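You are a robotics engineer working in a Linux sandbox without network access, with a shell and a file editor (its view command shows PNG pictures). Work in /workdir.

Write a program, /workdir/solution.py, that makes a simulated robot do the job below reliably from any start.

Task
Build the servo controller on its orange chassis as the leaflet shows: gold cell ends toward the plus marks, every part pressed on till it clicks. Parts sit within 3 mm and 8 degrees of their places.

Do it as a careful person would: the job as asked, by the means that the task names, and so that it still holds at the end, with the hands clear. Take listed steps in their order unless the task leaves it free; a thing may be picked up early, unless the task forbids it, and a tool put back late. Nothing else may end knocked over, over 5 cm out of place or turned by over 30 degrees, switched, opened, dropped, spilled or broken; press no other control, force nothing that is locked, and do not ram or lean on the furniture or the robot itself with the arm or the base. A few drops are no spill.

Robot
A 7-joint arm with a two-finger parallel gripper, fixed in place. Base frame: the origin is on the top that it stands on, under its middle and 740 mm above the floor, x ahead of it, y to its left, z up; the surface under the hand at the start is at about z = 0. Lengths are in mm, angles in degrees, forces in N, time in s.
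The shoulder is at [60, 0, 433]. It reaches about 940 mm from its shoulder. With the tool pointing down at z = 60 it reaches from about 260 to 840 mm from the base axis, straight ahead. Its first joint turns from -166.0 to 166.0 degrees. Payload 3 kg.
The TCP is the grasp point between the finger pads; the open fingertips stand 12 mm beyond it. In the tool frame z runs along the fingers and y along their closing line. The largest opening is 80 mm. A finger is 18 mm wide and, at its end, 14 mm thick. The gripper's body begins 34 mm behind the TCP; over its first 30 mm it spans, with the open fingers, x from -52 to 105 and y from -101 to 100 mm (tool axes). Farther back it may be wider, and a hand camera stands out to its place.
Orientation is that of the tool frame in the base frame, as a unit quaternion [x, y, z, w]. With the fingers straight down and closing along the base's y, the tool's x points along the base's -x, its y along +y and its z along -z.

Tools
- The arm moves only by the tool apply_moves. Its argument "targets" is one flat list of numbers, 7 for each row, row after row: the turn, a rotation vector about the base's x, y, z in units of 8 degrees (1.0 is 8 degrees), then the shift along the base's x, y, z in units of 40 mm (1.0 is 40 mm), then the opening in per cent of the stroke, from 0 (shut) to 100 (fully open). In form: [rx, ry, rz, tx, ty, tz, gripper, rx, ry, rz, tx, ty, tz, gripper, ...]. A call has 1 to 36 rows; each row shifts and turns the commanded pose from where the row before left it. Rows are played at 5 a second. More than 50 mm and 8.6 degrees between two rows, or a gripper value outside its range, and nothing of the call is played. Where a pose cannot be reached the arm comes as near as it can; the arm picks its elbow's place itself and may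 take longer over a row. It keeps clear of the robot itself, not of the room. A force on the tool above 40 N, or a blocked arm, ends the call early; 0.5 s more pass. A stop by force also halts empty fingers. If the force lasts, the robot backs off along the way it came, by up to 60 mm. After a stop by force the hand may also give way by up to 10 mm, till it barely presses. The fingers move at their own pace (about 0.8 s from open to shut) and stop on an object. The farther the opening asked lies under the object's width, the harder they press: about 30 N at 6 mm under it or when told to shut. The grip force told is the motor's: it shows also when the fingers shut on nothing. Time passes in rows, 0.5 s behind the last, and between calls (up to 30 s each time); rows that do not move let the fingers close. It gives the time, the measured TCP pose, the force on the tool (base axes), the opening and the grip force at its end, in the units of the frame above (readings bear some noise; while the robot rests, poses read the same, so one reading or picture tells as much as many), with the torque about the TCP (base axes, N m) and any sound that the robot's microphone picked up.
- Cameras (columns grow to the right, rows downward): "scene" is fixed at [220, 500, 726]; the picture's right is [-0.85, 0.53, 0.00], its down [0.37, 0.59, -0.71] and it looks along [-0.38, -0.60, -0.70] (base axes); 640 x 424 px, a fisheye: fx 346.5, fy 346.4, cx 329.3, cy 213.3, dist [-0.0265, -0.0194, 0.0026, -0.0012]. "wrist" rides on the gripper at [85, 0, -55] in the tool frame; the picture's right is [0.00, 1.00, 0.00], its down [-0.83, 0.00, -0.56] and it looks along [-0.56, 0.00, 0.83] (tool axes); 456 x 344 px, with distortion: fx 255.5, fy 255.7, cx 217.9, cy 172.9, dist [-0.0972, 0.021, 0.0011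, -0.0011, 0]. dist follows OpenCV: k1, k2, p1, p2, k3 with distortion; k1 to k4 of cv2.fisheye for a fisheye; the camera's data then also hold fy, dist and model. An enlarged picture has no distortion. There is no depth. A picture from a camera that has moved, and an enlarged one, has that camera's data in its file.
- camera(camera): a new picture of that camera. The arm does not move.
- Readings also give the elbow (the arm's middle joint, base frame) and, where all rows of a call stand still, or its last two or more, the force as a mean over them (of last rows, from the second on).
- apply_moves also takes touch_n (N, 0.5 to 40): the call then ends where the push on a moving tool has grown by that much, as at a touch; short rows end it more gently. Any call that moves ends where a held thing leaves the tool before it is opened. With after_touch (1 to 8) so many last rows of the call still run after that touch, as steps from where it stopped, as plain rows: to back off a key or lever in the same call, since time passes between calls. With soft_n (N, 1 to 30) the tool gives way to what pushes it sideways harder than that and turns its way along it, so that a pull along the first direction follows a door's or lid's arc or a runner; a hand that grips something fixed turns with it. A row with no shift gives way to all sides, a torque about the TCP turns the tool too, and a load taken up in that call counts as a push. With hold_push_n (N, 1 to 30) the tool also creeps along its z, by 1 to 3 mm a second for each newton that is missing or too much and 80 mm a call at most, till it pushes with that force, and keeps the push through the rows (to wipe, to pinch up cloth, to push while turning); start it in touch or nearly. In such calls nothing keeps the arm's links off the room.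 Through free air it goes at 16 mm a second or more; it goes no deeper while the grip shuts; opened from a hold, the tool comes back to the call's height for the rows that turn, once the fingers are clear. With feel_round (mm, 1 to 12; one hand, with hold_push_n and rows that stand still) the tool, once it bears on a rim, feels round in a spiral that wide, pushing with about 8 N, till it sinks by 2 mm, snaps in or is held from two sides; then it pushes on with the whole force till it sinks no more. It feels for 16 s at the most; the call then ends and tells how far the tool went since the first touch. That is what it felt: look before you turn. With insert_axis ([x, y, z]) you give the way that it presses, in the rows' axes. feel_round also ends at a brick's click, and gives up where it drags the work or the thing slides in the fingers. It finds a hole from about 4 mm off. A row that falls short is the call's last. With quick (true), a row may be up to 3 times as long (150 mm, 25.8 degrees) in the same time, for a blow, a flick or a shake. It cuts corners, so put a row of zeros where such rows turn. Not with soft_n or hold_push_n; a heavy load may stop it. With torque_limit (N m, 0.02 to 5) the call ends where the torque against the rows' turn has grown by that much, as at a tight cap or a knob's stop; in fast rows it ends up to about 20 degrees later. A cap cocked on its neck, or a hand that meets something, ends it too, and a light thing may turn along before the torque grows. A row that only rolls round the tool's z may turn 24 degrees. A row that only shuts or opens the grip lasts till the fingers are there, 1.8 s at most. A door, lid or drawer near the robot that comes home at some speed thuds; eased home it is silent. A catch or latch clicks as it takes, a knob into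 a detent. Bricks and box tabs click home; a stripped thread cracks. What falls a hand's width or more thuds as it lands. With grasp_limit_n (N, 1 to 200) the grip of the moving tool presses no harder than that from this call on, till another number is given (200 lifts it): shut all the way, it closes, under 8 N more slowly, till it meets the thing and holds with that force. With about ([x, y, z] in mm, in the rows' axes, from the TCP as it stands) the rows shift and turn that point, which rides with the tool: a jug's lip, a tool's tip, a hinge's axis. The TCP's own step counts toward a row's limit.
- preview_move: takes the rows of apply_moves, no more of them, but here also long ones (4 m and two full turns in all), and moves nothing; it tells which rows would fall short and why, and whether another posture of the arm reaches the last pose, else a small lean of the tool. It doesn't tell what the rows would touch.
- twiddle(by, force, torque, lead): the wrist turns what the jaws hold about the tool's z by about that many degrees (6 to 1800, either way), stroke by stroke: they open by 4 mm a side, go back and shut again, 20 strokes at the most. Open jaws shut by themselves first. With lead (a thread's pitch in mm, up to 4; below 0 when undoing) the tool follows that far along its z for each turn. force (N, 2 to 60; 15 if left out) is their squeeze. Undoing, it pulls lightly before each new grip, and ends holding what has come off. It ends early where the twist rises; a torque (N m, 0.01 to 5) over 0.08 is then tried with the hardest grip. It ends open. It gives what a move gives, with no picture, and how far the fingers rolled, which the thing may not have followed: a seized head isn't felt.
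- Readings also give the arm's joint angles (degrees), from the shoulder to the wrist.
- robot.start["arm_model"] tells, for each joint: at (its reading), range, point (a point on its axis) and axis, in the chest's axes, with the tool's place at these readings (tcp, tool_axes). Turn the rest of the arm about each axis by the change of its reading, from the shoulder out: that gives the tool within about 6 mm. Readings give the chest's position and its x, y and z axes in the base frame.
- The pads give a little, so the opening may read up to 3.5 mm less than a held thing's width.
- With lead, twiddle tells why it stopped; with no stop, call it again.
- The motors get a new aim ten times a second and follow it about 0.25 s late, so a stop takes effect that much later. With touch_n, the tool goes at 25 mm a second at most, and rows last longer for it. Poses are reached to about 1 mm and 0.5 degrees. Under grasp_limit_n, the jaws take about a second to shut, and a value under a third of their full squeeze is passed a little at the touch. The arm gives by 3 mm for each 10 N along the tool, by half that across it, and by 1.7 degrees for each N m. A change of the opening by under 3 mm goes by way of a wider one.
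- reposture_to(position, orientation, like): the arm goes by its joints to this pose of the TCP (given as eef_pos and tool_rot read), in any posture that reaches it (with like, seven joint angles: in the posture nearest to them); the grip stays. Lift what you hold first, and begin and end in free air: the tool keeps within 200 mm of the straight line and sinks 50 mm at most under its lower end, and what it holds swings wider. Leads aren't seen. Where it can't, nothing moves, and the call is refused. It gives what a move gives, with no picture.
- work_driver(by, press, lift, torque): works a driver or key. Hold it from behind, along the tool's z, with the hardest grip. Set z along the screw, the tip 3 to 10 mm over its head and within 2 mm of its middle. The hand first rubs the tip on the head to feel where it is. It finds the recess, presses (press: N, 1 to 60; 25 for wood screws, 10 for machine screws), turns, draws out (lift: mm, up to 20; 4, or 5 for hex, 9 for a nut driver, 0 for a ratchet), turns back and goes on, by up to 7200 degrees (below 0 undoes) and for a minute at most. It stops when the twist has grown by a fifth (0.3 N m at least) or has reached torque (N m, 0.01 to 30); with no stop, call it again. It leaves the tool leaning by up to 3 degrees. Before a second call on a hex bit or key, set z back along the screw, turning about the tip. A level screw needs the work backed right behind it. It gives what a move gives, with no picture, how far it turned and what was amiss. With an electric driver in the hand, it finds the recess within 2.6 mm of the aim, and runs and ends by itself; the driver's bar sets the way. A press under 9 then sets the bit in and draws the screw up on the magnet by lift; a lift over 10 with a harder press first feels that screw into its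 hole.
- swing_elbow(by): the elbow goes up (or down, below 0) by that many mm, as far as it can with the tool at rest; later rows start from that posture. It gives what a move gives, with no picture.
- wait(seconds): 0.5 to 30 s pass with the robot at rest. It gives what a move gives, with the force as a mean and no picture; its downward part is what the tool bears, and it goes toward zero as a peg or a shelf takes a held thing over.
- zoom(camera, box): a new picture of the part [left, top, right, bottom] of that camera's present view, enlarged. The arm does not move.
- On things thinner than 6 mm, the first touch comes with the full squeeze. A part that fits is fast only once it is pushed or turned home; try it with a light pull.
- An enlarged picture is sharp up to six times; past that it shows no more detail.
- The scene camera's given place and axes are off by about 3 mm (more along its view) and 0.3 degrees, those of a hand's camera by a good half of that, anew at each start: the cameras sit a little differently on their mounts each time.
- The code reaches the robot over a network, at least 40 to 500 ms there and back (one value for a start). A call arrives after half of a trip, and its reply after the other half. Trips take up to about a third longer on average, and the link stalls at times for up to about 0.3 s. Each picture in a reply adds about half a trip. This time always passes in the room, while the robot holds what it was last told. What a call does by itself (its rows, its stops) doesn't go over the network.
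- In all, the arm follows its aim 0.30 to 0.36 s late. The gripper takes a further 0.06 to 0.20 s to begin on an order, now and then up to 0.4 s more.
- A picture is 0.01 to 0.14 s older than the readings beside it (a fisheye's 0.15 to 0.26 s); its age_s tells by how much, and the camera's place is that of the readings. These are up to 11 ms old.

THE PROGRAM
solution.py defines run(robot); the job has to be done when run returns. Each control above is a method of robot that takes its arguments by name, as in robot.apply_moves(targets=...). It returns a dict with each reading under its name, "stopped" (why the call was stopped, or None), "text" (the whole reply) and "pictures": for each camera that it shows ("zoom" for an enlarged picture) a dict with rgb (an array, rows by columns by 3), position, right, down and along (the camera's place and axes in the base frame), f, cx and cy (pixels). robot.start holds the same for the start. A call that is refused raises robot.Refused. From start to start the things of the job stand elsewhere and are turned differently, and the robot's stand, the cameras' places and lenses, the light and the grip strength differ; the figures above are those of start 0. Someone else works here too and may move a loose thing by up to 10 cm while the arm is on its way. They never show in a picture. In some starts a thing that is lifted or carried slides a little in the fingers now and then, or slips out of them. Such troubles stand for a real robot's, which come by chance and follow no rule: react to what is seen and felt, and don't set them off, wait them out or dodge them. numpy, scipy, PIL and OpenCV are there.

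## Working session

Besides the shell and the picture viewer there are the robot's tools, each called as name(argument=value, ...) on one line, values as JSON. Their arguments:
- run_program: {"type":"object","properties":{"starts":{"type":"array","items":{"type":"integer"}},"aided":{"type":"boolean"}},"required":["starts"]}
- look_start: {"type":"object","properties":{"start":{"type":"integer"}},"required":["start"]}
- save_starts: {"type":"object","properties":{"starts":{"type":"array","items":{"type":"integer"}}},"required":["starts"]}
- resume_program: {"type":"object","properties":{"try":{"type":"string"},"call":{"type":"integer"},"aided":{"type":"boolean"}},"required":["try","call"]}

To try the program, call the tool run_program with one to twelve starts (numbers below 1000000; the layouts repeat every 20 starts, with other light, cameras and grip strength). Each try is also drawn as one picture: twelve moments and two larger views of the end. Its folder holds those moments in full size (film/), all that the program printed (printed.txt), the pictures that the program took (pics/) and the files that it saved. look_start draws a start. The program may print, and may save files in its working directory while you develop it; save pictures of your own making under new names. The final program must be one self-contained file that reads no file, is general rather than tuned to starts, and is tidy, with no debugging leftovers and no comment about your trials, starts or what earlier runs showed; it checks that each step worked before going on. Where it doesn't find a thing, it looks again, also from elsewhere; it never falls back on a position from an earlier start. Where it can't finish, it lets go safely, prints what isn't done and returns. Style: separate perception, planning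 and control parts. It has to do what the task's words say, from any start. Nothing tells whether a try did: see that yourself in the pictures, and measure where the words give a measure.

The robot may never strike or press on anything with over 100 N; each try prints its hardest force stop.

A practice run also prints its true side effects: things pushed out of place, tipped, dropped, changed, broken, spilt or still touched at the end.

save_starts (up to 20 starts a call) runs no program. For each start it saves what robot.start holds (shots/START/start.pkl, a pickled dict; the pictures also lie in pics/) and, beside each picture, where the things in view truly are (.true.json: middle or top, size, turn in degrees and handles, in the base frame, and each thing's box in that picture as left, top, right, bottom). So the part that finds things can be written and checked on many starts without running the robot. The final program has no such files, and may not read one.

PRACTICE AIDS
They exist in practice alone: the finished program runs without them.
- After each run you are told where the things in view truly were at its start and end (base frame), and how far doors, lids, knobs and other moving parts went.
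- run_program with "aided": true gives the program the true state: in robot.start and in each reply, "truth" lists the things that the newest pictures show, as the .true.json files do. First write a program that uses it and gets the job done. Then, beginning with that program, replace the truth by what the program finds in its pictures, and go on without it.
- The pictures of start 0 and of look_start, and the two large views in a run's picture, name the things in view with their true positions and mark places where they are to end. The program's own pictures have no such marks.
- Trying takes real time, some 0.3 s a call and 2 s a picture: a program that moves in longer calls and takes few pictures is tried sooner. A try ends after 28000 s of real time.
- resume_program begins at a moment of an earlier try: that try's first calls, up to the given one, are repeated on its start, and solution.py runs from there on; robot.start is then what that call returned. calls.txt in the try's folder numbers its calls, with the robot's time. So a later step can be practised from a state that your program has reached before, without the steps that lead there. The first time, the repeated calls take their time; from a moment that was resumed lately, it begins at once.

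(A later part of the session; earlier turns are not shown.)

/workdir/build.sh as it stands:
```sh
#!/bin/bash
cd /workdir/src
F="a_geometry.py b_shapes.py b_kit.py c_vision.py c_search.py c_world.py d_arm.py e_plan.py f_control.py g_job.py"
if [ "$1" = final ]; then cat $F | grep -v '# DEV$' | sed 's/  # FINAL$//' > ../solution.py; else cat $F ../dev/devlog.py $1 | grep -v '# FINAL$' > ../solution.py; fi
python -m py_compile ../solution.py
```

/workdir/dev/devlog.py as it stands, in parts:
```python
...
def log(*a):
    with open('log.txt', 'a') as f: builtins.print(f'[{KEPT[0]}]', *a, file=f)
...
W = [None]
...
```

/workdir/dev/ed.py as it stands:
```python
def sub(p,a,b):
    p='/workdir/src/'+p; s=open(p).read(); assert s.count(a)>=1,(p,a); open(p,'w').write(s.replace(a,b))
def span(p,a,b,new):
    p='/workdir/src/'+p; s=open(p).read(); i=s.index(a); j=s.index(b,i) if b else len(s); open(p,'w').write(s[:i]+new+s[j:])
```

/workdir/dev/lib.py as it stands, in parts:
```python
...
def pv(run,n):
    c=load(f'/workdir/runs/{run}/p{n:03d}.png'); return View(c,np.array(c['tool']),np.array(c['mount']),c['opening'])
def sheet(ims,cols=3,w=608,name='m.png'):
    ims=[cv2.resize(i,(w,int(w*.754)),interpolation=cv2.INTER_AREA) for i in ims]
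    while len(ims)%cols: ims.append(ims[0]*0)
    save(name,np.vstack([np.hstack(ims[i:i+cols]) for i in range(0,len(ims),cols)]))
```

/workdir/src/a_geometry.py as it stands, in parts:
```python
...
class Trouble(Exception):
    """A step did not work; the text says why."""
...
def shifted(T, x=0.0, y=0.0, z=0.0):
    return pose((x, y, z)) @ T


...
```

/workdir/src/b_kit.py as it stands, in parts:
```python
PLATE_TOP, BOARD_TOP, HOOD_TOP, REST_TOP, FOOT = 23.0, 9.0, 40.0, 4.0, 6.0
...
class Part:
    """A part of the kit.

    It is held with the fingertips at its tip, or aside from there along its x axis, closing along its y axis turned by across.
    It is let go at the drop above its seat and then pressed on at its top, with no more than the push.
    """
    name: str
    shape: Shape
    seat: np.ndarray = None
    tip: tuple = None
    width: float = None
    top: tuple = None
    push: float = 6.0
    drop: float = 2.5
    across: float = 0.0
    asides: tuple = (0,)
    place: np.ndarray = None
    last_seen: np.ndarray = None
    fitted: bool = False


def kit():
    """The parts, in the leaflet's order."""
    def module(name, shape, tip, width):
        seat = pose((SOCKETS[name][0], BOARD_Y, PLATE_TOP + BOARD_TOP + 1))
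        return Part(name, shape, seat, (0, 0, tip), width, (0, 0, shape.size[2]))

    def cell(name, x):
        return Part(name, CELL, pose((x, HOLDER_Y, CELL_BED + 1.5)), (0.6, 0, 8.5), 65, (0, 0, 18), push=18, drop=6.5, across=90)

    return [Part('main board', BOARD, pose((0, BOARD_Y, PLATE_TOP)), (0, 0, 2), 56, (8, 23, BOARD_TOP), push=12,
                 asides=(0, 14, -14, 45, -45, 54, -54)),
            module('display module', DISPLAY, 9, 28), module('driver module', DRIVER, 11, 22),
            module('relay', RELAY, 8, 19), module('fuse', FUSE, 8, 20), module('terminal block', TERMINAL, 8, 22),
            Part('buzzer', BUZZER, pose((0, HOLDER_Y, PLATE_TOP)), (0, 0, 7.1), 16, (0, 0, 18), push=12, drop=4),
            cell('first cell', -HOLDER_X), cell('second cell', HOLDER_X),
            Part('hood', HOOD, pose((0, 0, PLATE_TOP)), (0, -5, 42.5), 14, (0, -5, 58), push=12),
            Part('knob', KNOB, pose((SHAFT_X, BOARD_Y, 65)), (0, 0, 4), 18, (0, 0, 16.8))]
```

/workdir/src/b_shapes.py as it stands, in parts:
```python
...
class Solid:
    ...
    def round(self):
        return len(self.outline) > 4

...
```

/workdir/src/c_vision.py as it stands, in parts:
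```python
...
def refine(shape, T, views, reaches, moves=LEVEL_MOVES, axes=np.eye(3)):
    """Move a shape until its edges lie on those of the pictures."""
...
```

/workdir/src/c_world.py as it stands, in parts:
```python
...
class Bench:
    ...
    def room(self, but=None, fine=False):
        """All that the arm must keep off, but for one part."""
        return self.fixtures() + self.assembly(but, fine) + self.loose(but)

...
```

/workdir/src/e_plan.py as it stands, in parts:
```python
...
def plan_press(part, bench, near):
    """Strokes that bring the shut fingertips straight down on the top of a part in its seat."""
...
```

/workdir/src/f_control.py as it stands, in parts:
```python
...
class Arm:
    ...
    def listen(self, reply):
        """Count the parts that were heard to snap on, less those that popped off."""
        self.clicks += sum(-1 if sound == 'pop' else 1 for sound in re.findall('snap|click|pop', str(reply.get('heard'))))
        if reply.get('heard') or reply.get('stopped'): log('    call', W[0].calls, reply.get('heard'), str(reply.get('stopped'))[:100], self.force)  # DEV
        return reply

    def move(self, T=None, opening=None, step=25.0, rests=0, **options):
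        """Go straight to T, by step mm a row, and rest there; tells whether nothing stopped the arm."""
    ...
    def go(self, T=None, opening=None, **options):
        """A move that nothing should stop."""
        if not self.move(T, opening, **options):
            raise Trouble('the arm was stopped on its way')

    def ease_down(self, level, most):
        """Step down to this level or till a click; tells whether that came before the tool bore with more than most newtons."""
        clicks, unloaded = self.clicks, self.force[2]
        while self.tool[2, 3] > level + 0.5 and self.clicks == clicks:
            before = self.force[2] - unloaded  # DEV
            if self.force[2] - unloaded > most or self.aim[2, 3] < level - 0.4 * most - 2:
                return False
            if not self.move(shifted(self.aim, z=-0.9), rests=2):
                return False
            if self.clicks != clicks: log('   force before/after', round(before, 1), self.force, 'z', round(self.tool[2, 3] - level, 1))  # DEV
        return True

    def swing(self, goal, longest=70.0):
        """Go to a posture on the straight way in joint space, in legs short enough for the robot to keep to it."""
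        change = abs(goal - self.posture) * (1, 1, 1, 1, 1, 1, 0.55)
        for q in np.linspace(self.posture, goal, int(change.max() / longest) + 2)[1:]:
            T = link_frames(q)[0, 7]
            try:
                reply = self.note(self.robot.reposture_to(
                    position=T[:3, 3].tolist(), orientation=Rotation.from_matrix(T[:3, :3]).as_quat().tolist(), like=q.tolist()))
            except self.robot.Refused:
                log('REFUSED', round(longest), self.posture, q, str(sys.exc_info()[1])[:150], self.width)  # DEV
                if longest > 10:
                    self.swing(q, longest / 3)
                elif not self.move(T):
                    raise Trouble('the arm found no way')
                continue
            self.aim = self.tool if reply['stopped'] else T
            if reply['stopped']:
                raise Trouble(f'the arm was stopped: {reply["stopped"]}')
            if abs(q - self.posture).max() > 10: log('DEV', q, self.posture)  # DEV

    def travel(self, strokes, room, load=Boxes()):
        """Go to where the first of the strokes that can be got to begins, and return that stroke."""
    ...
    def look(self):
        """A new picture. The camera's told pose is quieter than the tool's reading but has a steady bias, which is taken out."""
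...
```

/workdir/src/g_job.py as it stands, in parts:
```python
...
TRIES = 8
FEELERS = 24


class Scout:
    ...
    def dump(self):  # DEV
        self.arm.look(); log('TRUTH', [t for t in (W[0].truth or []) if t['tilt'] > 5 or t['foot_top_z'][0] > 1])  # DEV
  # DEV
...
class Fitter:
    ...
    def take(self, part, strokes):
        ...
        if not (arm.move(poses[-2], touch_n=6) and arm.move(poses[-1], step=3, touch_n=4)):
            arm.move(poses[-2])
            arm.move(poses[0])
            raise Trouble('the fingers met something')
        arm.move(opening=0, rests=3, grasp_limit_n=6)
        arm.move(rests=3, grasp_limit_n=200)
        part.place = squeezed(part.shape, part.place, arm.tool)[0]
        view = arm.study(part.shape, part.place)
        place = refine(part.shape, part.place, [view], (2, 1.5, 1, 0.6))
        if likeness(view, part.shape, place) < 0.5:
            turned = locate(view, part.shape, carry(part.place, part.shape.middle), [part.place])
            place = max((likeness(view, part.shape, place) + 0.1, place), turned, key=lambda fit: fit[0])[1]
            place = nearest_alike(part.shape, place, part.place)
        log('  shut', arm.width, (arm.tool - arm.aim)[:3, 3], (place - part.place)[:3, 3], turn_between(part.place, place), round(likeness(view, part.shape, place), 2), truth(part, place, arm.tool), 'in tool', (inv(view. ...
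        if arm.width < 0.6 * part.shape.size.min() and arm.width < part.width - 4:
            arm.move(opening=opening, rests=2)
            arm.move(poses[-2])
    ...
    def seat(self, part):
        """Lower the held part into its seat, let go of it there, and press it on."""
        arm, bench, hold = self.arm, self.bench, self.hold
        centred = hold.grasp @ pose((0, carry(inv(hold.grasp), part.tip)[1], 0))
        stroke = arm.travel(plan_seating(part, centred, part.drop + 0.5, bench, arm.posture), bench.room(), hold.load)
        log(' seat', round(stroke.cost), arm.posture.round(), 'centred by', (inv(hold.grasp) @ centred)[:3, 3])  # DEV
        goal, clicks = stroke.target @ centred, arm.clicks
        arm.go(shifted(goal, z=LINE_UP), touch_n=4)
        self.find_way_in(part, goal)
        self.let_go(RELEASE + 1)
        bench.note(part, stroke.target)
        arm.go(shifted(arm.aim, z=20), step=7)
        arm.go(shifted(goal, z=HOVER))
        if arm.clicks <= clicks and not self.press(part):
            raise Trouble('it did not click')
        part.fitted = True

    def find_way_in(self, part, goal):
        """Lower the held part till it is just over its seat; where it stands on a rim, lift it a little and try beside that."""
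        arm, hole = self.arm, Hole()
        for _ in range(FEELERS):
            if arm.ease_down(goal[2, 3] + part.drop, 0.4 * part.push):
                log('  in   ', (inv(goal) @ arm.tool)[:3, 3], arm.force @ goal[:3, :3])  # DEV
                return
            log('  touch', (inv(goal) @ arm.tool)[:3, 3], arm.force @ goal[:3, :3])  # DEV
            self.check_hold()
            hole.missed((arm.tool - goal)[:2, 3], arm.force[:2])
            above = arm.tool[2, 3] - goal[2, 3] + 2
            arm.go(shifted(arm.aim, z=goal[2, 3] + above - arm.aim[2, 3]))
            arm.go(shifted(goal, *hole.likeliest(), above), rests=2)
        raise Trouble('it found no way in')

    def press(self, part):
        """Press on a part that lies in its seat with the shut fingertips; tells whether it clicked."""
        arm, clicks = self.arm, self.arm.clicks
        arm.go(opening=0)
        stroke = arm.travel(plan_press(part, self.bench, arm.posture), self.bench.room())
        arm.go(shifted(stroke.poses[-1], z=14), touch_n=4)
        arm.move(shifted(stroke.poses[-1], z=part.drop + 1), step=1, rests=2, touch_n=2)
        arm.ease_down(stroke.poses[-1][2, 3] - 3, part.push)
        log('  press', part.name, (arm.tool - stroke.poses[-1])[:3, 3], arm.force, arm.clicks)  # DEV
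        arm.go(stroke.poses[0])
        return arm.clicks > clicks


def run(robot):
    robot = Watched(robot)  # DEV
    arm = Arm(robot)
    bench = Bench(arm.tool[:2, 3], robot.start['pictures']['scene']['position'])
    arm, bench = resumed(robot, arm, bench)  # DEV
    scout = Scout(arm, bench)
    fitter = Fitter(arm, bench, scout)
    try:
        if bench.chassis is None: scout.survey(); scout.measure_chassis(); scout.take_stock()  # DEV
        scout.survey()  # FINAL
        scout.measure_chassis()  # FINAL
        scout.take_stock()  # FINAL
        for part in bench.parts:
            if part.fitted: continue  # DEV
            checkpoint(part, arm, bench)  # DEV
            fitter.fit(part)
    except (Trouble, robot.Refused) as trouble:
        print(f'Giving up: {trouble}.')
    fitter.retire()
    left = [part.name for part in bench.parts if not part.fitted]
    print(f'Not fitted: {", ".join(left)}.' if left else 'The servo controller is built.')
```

```bash
cd /workdir; cut -c1-220 runs/034_start44/log.txt | grep -v REFUSED | head -150
```

```text
[6] DEV [  4.6   1.8  47.7 149.4 100.5  18.6 -15.9] [ 19.6   1.4  32.5 149.5 100.   19.2 -15.2]
[14] chassis [270.   50.1   0.3] -89.59173763184586 [ 0.2 -1.   2.6] [ 0.2 -0.  -0.3] 8 [0.79, 0.82, 0.88, 0.83, 0.86, 0.66, 0.72, 0.74]
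[14] plus {1: array([ 66., 101.,  62.,  79.,  76.,  51.,  54., 111.]), -1: array([ 3., 11.,  5.,  7.,  5., 53., 55., 31.])}
[14] plus {1: array([ 52.,  75.,  77., 100.,  58., 109.,  73.,  48.]), -1: array([ 4.,  5.,  5.,  4.,  5., 15.,  9., 26.])}
[46] found main board 0.79 [398.1 218.8] 83 T[ 0.9 -0.8  0.5] yaw -0.2 tilt 0
[46] found driver module 0.78 [277.6 262.1] 42 T[ 1.4 -0.1  0.6] yaw -0.6 tilt 0
[46] found relay 0.89 [407.1 107.8] 21 T[-0.1 -0.8  0.5] yaw 0.5 tilt 0
[46] found fuse 0.87 [248.2 216.7] 117 T[0.8 0.3 0.5] yaw -0.2 tilt 0
[46] found terminal block 0.94 [408.7 -13.5] 147 T[-0.7 -0.5  0.3] yaw -1.3 tilt 0
[46] found buzzer 0.79 [138.8 269.7] 3 T[ 1.2  0.3 -0.1] yaw -0.0 tilt 0
[46] found first cell 0.9 [ 453.5 -179. ] -122 T[-1.5 -1.1 -0. ] yaw -0.2 tilt 0
[46] found second cell 0.78 [ 197.6 -285.3] 92 T[-2.6  1.4 -0. ] yaw -0.8 tilt 0
[46] found hood 0.96 [ 346. -194.] -92 T[-2. -0.  0.] yaw -0.2 tilt 0
[46] found knob 0.88 [ 155.1 -249.7] -9 T?
[46] found cell rest 0.88 [ 196.1 -130.8] 90 T?
[46] == main board  cpu 9 call 76
[47]   seek ['display module'] []
[50]   seek ['display module'] [(0.49, array([403.5, 144.7,   0. ]))]
[53]   seek ['display module'] [(0.49, array([403.5, 144.7,   0. ])), (0.85, array([265. , 387.4,   0. ]))]
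[55]  hover 0.81 32 71 [ 46.  28.  -6. 148.  35.   5. 102.] T[ 0.9 -0.8  0.5] yaw -0.2 tilt 0
[57]   z [-0.2  0.2  0.5] 0.78
[59]   shut 55.2 [0.5 0.4 0.3] [ 0.   0.5 -0. ] [0.  0.  0.3] 0.7 T[ 0.3 -0.4 -0.3] yaw -0.5 tilt 0 in tool [ 0.1  0.2 14. ] -0.2
[59]  seat 19 [  35.   19.   -3.  161.  115.    1. -172.] centred by [-0.   0.2  0. ]
[59]   in    [-0.1 -0.3 -2.1] [0.2 0.3 0.4]
[59]     call 132 snap stopped in row 8: the force on the tool changed by as much as was asked; the commanded pose now lies [-0.1 -0.7 -0.1]
[59]   press main board [ 0.3 -0.7  6.5] [-0.5 -1.7 13.1] 1
[59] == display module  cpu 11 call 139
[61]  hover 0.84 15 43 [ 88.  31. -18. 142.  46.  12. -90.] T[2.  1.6 0.7] yaw -0.2 tilt 0
[63]   z [ 0.1 -0.3  0.5] 0.83
[65]   shut 27.1 [ 0.6 -0.2 -0.2] [-0.4  0.6  0. ] [0.  0.  0.8] 0.69 T[ 0.9 -0.1 -0.4] yaw -1.0 tilt 0 in tool [-1.1  0.  20.9] 179.3
[65]  seat 14 [   9.   20.   32.  158.  114.  -12. -165.] centred by [-0.  0.  0.]
[65]   in    [-0.6  0.  -2.3] [-0.  -1.8 -0.7]
[65]     call 186 snap None [0.1 0.  0.1]
[65]    force before/after 0.2 [0.1 0.  0.1] z 3.8
[65]   press display module [ 0.7 -0.   0.8] [0.1 0.  0.1] 2
[65] == driver module  cpu 13 call 187
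[67]  hover 0.8 8 37 [  33.   35.   28.  137.  126.  -19. -113.] T[ 1.4 -0.1  0.6] yaw -0.6 tilt 0
[69]   z [-0.   0.   0.1] 0.76
[71]   shut 21.3 [ 0.1 -0.6  0.5] [ 0.  -0.9  0. ] [ 0.   0.  -4.2] 0.59 T[-0.4  1.4 -0.3] yaw 4.5 tilt 0 in tool [ 0.4 -0.7 23.6] -175.8
[71] DEV [ 12.2  19.4  16.2 152.8 147.5 -10.  -35. ] [ 14.2  19.8  10.5 150.8 160.4 -10.5 -51.3]
[71]  seat 6 [ 14.  20.  10. 151. 160. -10. -51.] centred by [-0.  -0.6 -0. ]
[71]   touch [ 0.2  0.  -4.6] [ 2.5 -1.3 -5.4]
[71]   touch [-0.  -0.2 -5.1] [ 1.1  0.1 -2.4]
[71]   touch [ 0.4 -0.1 -5. ] [-0.3  0.4 -2.8]
[71]   touch [ 0.3  0.1 -4.8] [-1.2  0.  -3. ]
[71]   touch [ 0.3 -1.1 -5.3] [-0.7 -0.1 -2.9]
[71]   touch [ 0.6  0.3 -4.7] [-2.3 -0.9 -2.8]
[71]   touch [ 0.2 -0.2 -4.9] [ 1.8  2.3 -3.5]
[71]   touch [ 0.1  0.3 -5.1] [ 1.9  0.5 -2.7]
[71]   touch [ 0.8 -0.2 -4.7] [-1.   0.3 -5.2]
[71]   touch [ 0.3  0.8 -4.9] [ 0.8 -0.5 -2.4]
[71]   touch [ 0.5 -0.2 -4.9] [-0.3  0.4 -2.8]
[71]   touch [ 1.  -1.3 -5.7] [ 0.3  0.1 -3.4]
[71]   touch [ 1.5  0.2 -5.4] [ 0.   0.  -3.2]
[71]   touch [ 1.   1.2 -5.3] [-0.6 -0.5 -2.2]
[71]   touch [-0.6  1.3 -5.6] [ 0.1 -0.1 -3.4]
[71]   touch [ 1.5 -1.2 -6.6] [ 0.  -0.4 -5.1]
[71]   touch [-0.6  0.2 -6.1] [-0.1 -0.  -3. ]
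[71]   touch [ 0.7 -0.1 -5.5] [-2.2 -0.1 -5.6]
[71]   touch [ 0.3  0.8 -5.7] [ 0.1 -1.1 -2.5]
[71]   touch [ 0.4 -0.5 -5.7] [ 0.7  0.5 -2.5]
[71]   touch [-0.2 -1.7 -6.5] [ 0.3 -0.2 -2.9]
[71]   touch [-0.7 -0.4 -6.3] [ 0.5  0.3 -5.8]
[71]   touch [ 0.2  1.8 -6.2] [ 0.4  0.1 -3.2]
[71]   touch [-0.7  1.5 -6.7] [ 0.2  0.1 -2. ]
[71] PRINT Trouble with the driver module: it found no way in.
[71]  park at [332. 272.] lean 0
[71]     call 353 None stopped in row 8: the force on the tool changed by as much as was asked; the commanded pose now lies [0.6 1.  0.5]
[73]  hover 0.79 11 37 [ 72.  27. -15. 149.  56.   8.  -5.] T[0.  0.  0.6] yaw 4.5 tilt 0
[75]   z [ 0.1 -0.1 -0.2] 0.83
[77]   shut 21.1 [-0.2 -0.4  0. ] [ 0.5 -0.1  0. ] [0.  0.  0.7] 0.69 T[ 0.  -0.5 -0.3] yaw -0.9 tilt 0 in tool [-0.7  0.  22.9] 179.4
[77]  seat 11 [  7.  19.  27. 158. 122. -10.   0.] centred by [0. 0. 0.]
[77]   touch [-0.5  0.9 -4.7] [ 0.1 -1.2 -2.7]
[77]   in    [-0.4  0.5 -2.9] [-0.2  0.1  0.2]
[77]     call 408 snap None [-0.1 -0.1  0.1]
[77]    force before/after 0.7 [-0.1 -0.1  0.1] z 3.1
[77]   press driver module [ 0.4 -0.1  0.1] [-0.1 -0.1  0.1] 3
[77] == relay  cpu 16 call 409
[79]  hover 0.95 18 34 [ 34.  26.  -5. 153.  54.   2. -45.] T[-0.1 -0.8  0.5] yaw 0.5 tilt 0
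[81]   z [-1.  -0.1  1.6] 0.98
[83]   shut 18.7 [-0.5  0.4 -0.1] [ 0.2 -0.1  0. ] [0.  0.  0.9] 0.91 T[ 0.2 -0.5 -0.2] yaw -0.4 tilt 0 in tool [-0.9  0.  20. ] 179.2
[83]  seat 16 [  8.  17.  22. 161. 116.  -7.   3.] centred by [0. 0. 0.]
[83]   touch [-0.2 -0.2 -4.6] [-1.  -0.1 -1.4]
[83]   touch [-0.2  0.1 -3.2] [-2.5  0.1 -3.3]
[83]   in    [-0.5  0.  -2.9] [ 0.1 -0.1 -0.1]
[83]     call 464 snap None [-0.2  0.3  0.8]
[83]    force before/after 1.0 [-0.2  0.3  0.8] z 4.0
[83]   press relay [0.3 0.4 1. ] [-0.2  0.3  0.8] 4
[83] == fuse  cpu 17 call 465
[85]  hover 0.97 30 23 [ 51.  22.  -3. 154.  20.  24.   1.] T[0.8 0.3 0.5] yaw -0.2 tilt 0
[87]   z [-0.2  0.2  0.3] 0.87
[89]   shut 8.4 [ 0.4  0.2 -0.2] [0.1 0.1 0. ] [0.  0.  0.2] 0.91 T[ 0.7  0.4 -0. ] yaw -0.0 tilt 0 in tool [-3.1 -0.  20.5] 89.9
[89]  park at [188. 344.] lean 21
[89]     call 485 None stopped in row 10: the force on the tool changed by as much as was asked; the commanded pose now lie [-0.4 -0.5  0.2]
[91]  hover 0.87 21 35 [ 68.  24.  -0. 157.  -7.  -1. -43.] T[0.  0.  0.5] yaw -0.0 tilt 0
[93]   z [ 0.2 -0.1  0.2] 0.92
[95]   shut 19.0 [ 0.1  0.6 -0.5] [-0.5  0.3  0. ] [0.  0.  0.6] 0.83 T[ 1.1 -0.2 -0.3] yaw -1.1 tilt 0 in tool [ 0.1  0.  19.6] 179.5
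[95]  seat 13 [  10.   17.  -20.  161. -117.   -6.   18.] centred by [0. 0. 0.]
[95]     call 511 None stopped in row 3: the held thing left the tool; the commanded pose is now the measured one [ 0.2  0.1 -0.2]
[95]     short [-0.5  0.1  0.2] [ 0.2  0.1 -0.2]
[95]   touch [ -0.    0.5 -15.5] [-0.1 -0.2  0.2]
[95] PRINT Trouble with the fuse: the fingers have shut.
[95] PRINT The fuse has slipped out of the fingers.
[96] TRUTH [{'name': 'main board', 'centre': [294.0, 50.0, 49.0], 'size': [160.0, 56.0, 52.0], 'yaw': -90.0, 'tilt': 0, 'foot_top_z': [23.0, 75.0]}, {'name': 'display module', 'centre': [294.0, 110.0, 42.0], 'size': [26.
[97]   seek ['fuse'] []
[99]   seek ['fuse'] []
[100]   seek ['fuse'] []
[101]   seek ['fuse'] []
[102]   seek ['fuse'] []
[108]   seek ['fuse'] []
[111]   seek ['fuse'] []
[112]   seek ['fuse'] []
[113]   seek ['fuse'] []
[116]   seek ['fuse'] []
[116] PRINT Could not look at [249. 142.]: there is no clear way for the arm
[116] PRINT Could not look at [ 16. 302.]: there is no clear way for the arm
[116] PRINT Trouble with the fuse: it was not found.
[118]   seek ['fuse'] [(0.45, array([ 200.4, -261. ,    0. ]))]
[120]   seek ['fuse'] [(0.45, array([ 200.4, -261. ,    0. ]))]
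[121]   seek ['fuse'] [(0.45, array([ 200.4, -261. ,    0. ]))]
[124]   seek ['fuse'] [(0.45, array([ 200.4, -261. ,    0. ]))]
[126]   seek ['fuse'] [(0.45, array([ 200.4, -261. ,    0. ])), (0.42, array([ 438. , -203.9,    0. ]))]
[132]   seek ['fuse'] [(0.45, array([ 200.4, -261. ,    0. ])), (0.42, array([ 438. , -203.9,    0. ])), (0.45, array([203.7, 463.9,   0. ]))]
[136]   seek ['fuse'] [(0.45, array([ 200.4, -261. ,    0. ])), (0.42, array([ 438. , -203.9,    0. ])), (0.45, array([203.7, 463.9,   0. ]))]
[137]   seek ['fuse'] [(0.45, array([ 200.4, -261. ,    0. ])), (0.42, array([ 438. , -203.9,    0. ])), (0.45, array([203.7, 463.9,   0. ]))]
[139]   seek ['fuse'] [(0.45, array([ 200.4, -261. ,    0. ])), (0.42, array([ 438. , -203.9,    0. ])), (0.53, array([204.6, 461.5,   0. ]))]
[140]   seek ['fuse'] [(0.45, array([ 200.4, -261. ,    0. ])), (0.42, array([ 438. , -203.9,    0. ])), (0.53, array([204.6, 461.5,   0. ]))]
[141]   seek ['fuse'] [(0.45, array([ 200.4, -261. ,    0. ])), (0.42, array([ 438. , -203.9,    0. ])), (0.53, array([204.6, 461.5,   0. ]))]
[142]   seek ['fuse'] [(0.45, array([ 200.4, -261. ,    0. ])), (0.42, array([ 438. , -203.9,    0. ])), (0.53, array([204.6, 461.5,   0. ]))]
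[145]   seek ['fuse'] [(0.45, array([ 200.4, -261. ,    0. ])), (0.42, array([ 438. , -203.9,    0. ])), (0.53, array([204.6, 461.5,   0. ]))]
[146]   seek ['fuse'] [(0.45, array([ 200.4, -261. ,    0. ])), (0.42, array([ 438. , -203.9,    0. ])), (0.53, array([204.6, 461.5,   0. ]))]
[148]   seek ['fuse'] [(0.45, array([ 200.4, -261. ,    0. ])), (0.42, array([ 438. , -203.9,    0. ])), (0.53, array([204.6, 461.5,   0. ]))]
[149]   seek ['fuse'] [(0.45, array([ 200.4, -261. ,    0. ])), (0.42, array([ 438. , -203.9,    0. ])), (0.53, array([204.6, 461.5,   0. ]))]
[150]   seek ['fuse'] [(0.45, array([ 200.4, -261. ,    0. ])), (0.42, array([ 438. , -203.9,    0. ])), (0.53, array([204.6, 461.5,   0. ]))]
[151]   seek ['fuse'] [(0.45, array([ 200.4, -261. ,    0. ])), (0.42, array([ 438. , -203.9,    0. ])), (0.53, array([204.6, 461.5,   0. ]))]
[151] PRINT Trouble with the fuse: it was not found.
[153]   seek ['fuse'] []
[156]   seek ['fuse'] []
[157]   seek ['fuse'] []
[159]   seek ['fuse'] []
[162]   seek ['fuse'] [(0.61, array([201.1, 455. ,   0. ]))]
[167]   seek ['fuse'] [(0.61, array([201.1, 455. ,   0. ]))]
[170]   seek ['fuse'] [(0.61, array([201.1, 455. ,   0. ]))]
[172]   seek ['fuse'] [(0.61, array([201.1, 455. ,   0. ]))]
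[174]   seek ['fuse'] [(0.61, array([201.1, 455. ,   0. ])), (0.49, array([ 195.2, -255.8,    0. ]))]
[175]   seek ['fuse'] [(0.61, array([201.1, 455. ,   0. ])), (0.49, array([ 195.2, -255.8,    0. ]))]
[178]   seek ['fuse'] [(0.61, array([201.1, 455. ,   0. ])), (0.49, array([ 195.2, -255.8,    0. ]))]
[179]   seek ['fuse'] [(0.61, array([201.1, 455. ,   0. ])), (0.49, array([ 195.2, -255.8,    0. ]))]
[181]   seek ['fuse'] [(0.61, array([201.1, 455. ,   0. ])), (0.49, array([ 195.2, -255.8,    0. ]))]
[182]   seek ['fuse'] [(0.61, array([201.1, 455. ,   0. ])), (0.49, array([ 195.2, -255.8,    0. ]))]
```

```bash
cd /workdir; grep TRUTH runs/034_start44/log.txt; sed -n 505,514p runs/034_start44/calls.txt | cut -c1-250; cd dev; export OMP_NUM_THREADS=1; export PYTHONPATH=.:$PYTHONPATH; python - <<'E'
from lib import *
sheet([pv('034_start44',n).rgb for n in (96,97,99,100)],cols=2,w=700)
E
```

```text
[96] TRUTH [{'name': 'main board', 'centre': [294.0, 50.0, 49.0], 'size': [160.0, 56.0, 52.0], 'yaw': -90.0, 'tilt': 0, 'foot_top_z': [23.0, 75.0]}, {'name': 'display module', 'centre': [294.0, 110.0, 42.0], 'size': [26.0, 30.0, 18.0], 'yaw': 90.0, 'tilt': 0, 'foot_top_z': [33.0, 50.0]}, {'name': 'driver module', 'centre': [294.0, 79.0, 43.0], 'size': [20.0, 32.0, 21.0], 'yaw': -90.0, 'tilt': 0, 'foot_top_z': [33.0, 54.0]}, {'name': 'relay', 'centre': [294.0, 53.0, 44.0], 'size': [15.0, 19.0, 22.0], 'yaw': -90.0, 'tilt': 0, 'foot_top_z': [33.0, 55.0]}, {'name': 'fuse', 'centre': [294.0, 31.0, 44.0], 'size': [9.0, 20.0, 20.0], 'yaw': 92.0, 'tilt': 0, 'foot_top_z': [34.0, 54.0]}]
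505 660.6 s apply_moves
506 662.9 s reposture_to
507 665.0 s reposture_to
508 668.0 s apply_moves
509 669.3 s apply_moves
510 670.6 s apply_moves
511 672.5 s apply_moves
512 674.2 s apply_moves
513 674.3 s camera
514 676.1 s apply_moves
```

View /workdir/dev/m.png

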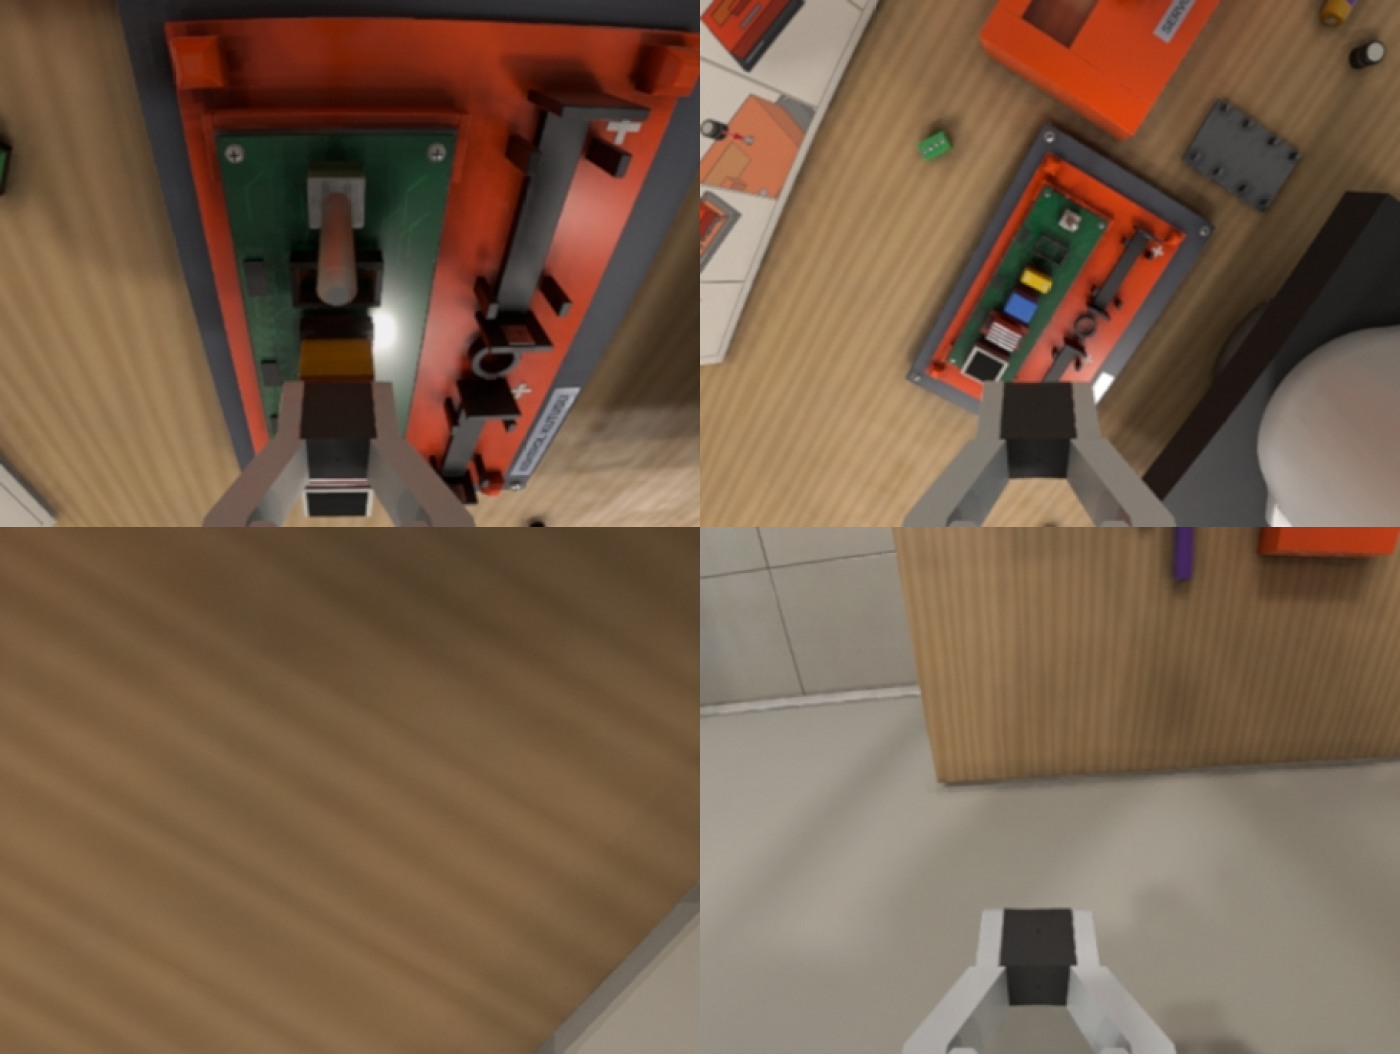

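```bash
cd /workdir/dev; export OMP_NUM_THREADS=1; export PYTHONPATH=.:$PYTHONPATH; python - <<'E'
from ed import *
sub('b_kit.py',"""    It is let go at the drop above its seat and then pressed on at its top, with no more than the push.
""","""    It is let go at the drop above its seat and then pressed on at its top. On its way in it meets less than the drag, in N.
""")
sub('b_kit.py',"    push: float = 6.0\n","    drag: float = 2.4\n")
sub('b_kit.py',"push=18,","drag=7,")
sub('b_kit.py',"(8, 23, BOARD_TOP), push=12,","(8, 0, 14), drag=5,")
sub('b_kit.py',"push=12","drag=5")
sub('b_kit.py',"18, (0, 0, 16.8))]","18, (0, 0, 16.8), drop=6.5)]")
span('f_control.py',"    def ease_down(self","    def swing(",'''    def ease_down(self, level, most, clicks):
        """Step down to this level or till there have been so many clicks; tells whether the tool bore less than most newtons."""
        unloaded = self.force[2]
        while self.tool[2, 3] > level + 0.5 and self.clicks < clicks:
            before, heard = self.force[2] - unloaded, self.clicks  # DEV
            if self.force[2] - unloaded > most or self.aim[2, 3] < level - 0.4 * most - 2:
                return False
            if not self.move(shifted(self.aim, z=-0.9), rests=2):
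                return False
            if self.clicks != heard: log('   force before/after', round(before, 1), self.force, 'z', round(self.tool[2, 3] - level, 1))  # DEV
        return True

''')
sub('g_job.py',"place = refine(part.shape, part.place, [view], (2, 1.5, 1, 0.6))","place = refine(part.shape, part.place, [view], (1.5, 1, 0.6), (0, 1))")
sub('g_job.py',"arm.ease_down(goal[2, 3] + part.drop, 0.4 * part.push)","arm.ease_down(goal[2, 3] + part.drop, part.drag, arm.clicks + 1)")
sub('g_job.py',"goal, clicks = stroke.target @ centred, arm.clicks","goal = stroke.target @ centred")
sub('g_job.py',"""        if arm.clicks <= clicks and not self.press(part):
            raise Trouble('it did not click')
        part.fitted = True
""","""        self.press_on(part)
""")
span('g_job.py',"    def press(self, part):","\n\ndef run(",'''    def press_on(self, part):
        """Press a part that lies in its seat till it clicks, and then the others if one of them was heard to pop off."""
        arm, fitted = self.arm, [other for other in self.bench.parts if other.fitted]
        if arm.snapped_since <= 0:
            pass
        for other in [part] + fitted[::-1]:
            pass

''')
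E
grep -n "clicks" ../src/*.py | grep -v DEV
```

```text
../src/f_control.py:12:        self.clicks, self.camera_biases = 0, []
../src/f_control.py:25:        self.clicks += sum(-1 if sound == 'pop' else 1 for sound in re.findall('snap|click|pop', str(reply.get('heard'))))
../src/f_control.py:52:    def ease_down(self, level, most, clicks):
../src/f_control.py:53:        """Step down to this level or till there have been so many clicks; tells whether the tool bore less than most newtons."""
../src/f_control.py:55:        while self.tool[2, 3] > level + 0.5 and self.clicks < clicks:
../src/g_job.py:313:            if arm.ease_down(goal[2, 3] + part.drop, part.drag, arm.clicks + 1):
../src/g_job.py:325:        """Press a part that lies in its seat till it clicks, and then the others if one of them was heard to pop off."""
```

```bash
cd /workdir/dev; export OMP_NUM_THREADS=1; export PYTHONPATH=.:$PYTHONPATH; python - <<'E'
from ed import *
span('g_job.py',"    def press_on(self, part):","\n\ndef run(",'''    def press_on(self, part):
        """Press a part that lies in its seat till it clicks; if another was heard to pop off, press those on again too."""
        arm, fitted = self.arm, [other for other in self.bench.parts if other.fitted]
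        for other in [part] + fitted[::-1] * (arm.pops > 0):
            if arm.clicks <= arm.pops:
                self.press(other)
        if arm.clicks <= arm.pops:
            raise Trouble('it did not click')
        part.fitted, arm.clicks, arm.pops = True, 0, 0

    def press(self, part):
        """Press on a part with the shut fingertips."""
        arm, strokes = self.arm, plan_press(part, self.bench, self.arm.posture)
        if not strokes:
            return
        arm.go(opening=0)
        stroke = arm.travel(strokes, self.bench.room())
        arm.go(shifted(stroke.poses[-1], z=14), touch_n=4)
        arm.move(shifted(stroke.poses[-1], z=4), step=1, rests=2, touch_n=2)
        arm.ease_down(stroke.poses[-1][2, 3] - 3, PUSH)
        log('  press', part.name, (arm.tool - stroke.poses[-1])[:3, 3], arm.force, arm.clicks)  # DEV
        arm.go(stroke.poses[0])
''')
sub('g_job.py',"part.drag, arm.clicks + 1)","part.drag)")
sub('g_job.py',"FEELERS = 24\n","FEELERS = 24\nPUSH = 14.0\n")
sub('f_control.py',"self.clicks, self.camera_biases = 0, []","self.clicks, self.pops, self.camera_biases = 0, 0, []")
span('f_control.py','''        """Count the parts that were heard to snap on''',"        if reply.get('heard') or",'''        """Count the parts that were heard to snap on, and those that popped off."""
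        self.clicks += len(re.findall('snap|click', str(reply.get('heard'))))
        self.pops += len(re.findall('pop', str(reply.get('heard'))))
''')
sub('f_control.py',"def ease_down(self, level, most, clicks):","def ease_down(self, level, most):")
sub('f_control.py',"Step down to this level or till there have been so many clicks; tells whether the tool bore less than most newtons.","Step down to this level or till the clicks outnumber the pops; tells whether the tool bore less than most newtons.")
sub('f_control.py',"and self.clicks < clicks:","and self.clicks <= self.pops:")
sub('g_job.py',"self.arm.look(); log('TRUTH', [t for t in (W[0].truth or []) if t['tilt'] > 5 or t['foot_top_z'][0] > 1])  # DEV","self.arm.move(opening=80, rests=3); self.arm.look(); log('TRUTH', self.arm.tool[:3, 3], [(t['name'], t['centre'], t['tilt'], t['foot_top_z']) for t in (W[0].truth or []) if t['tilt'] > 5 or t['foot_top_z'][0] > 1])  # DEV")
E
cd /workdir; printf "\nTRIES = 4\n" > dev/few.py; ./build.sh ../dev/few.py
```

```text
(no output)
```

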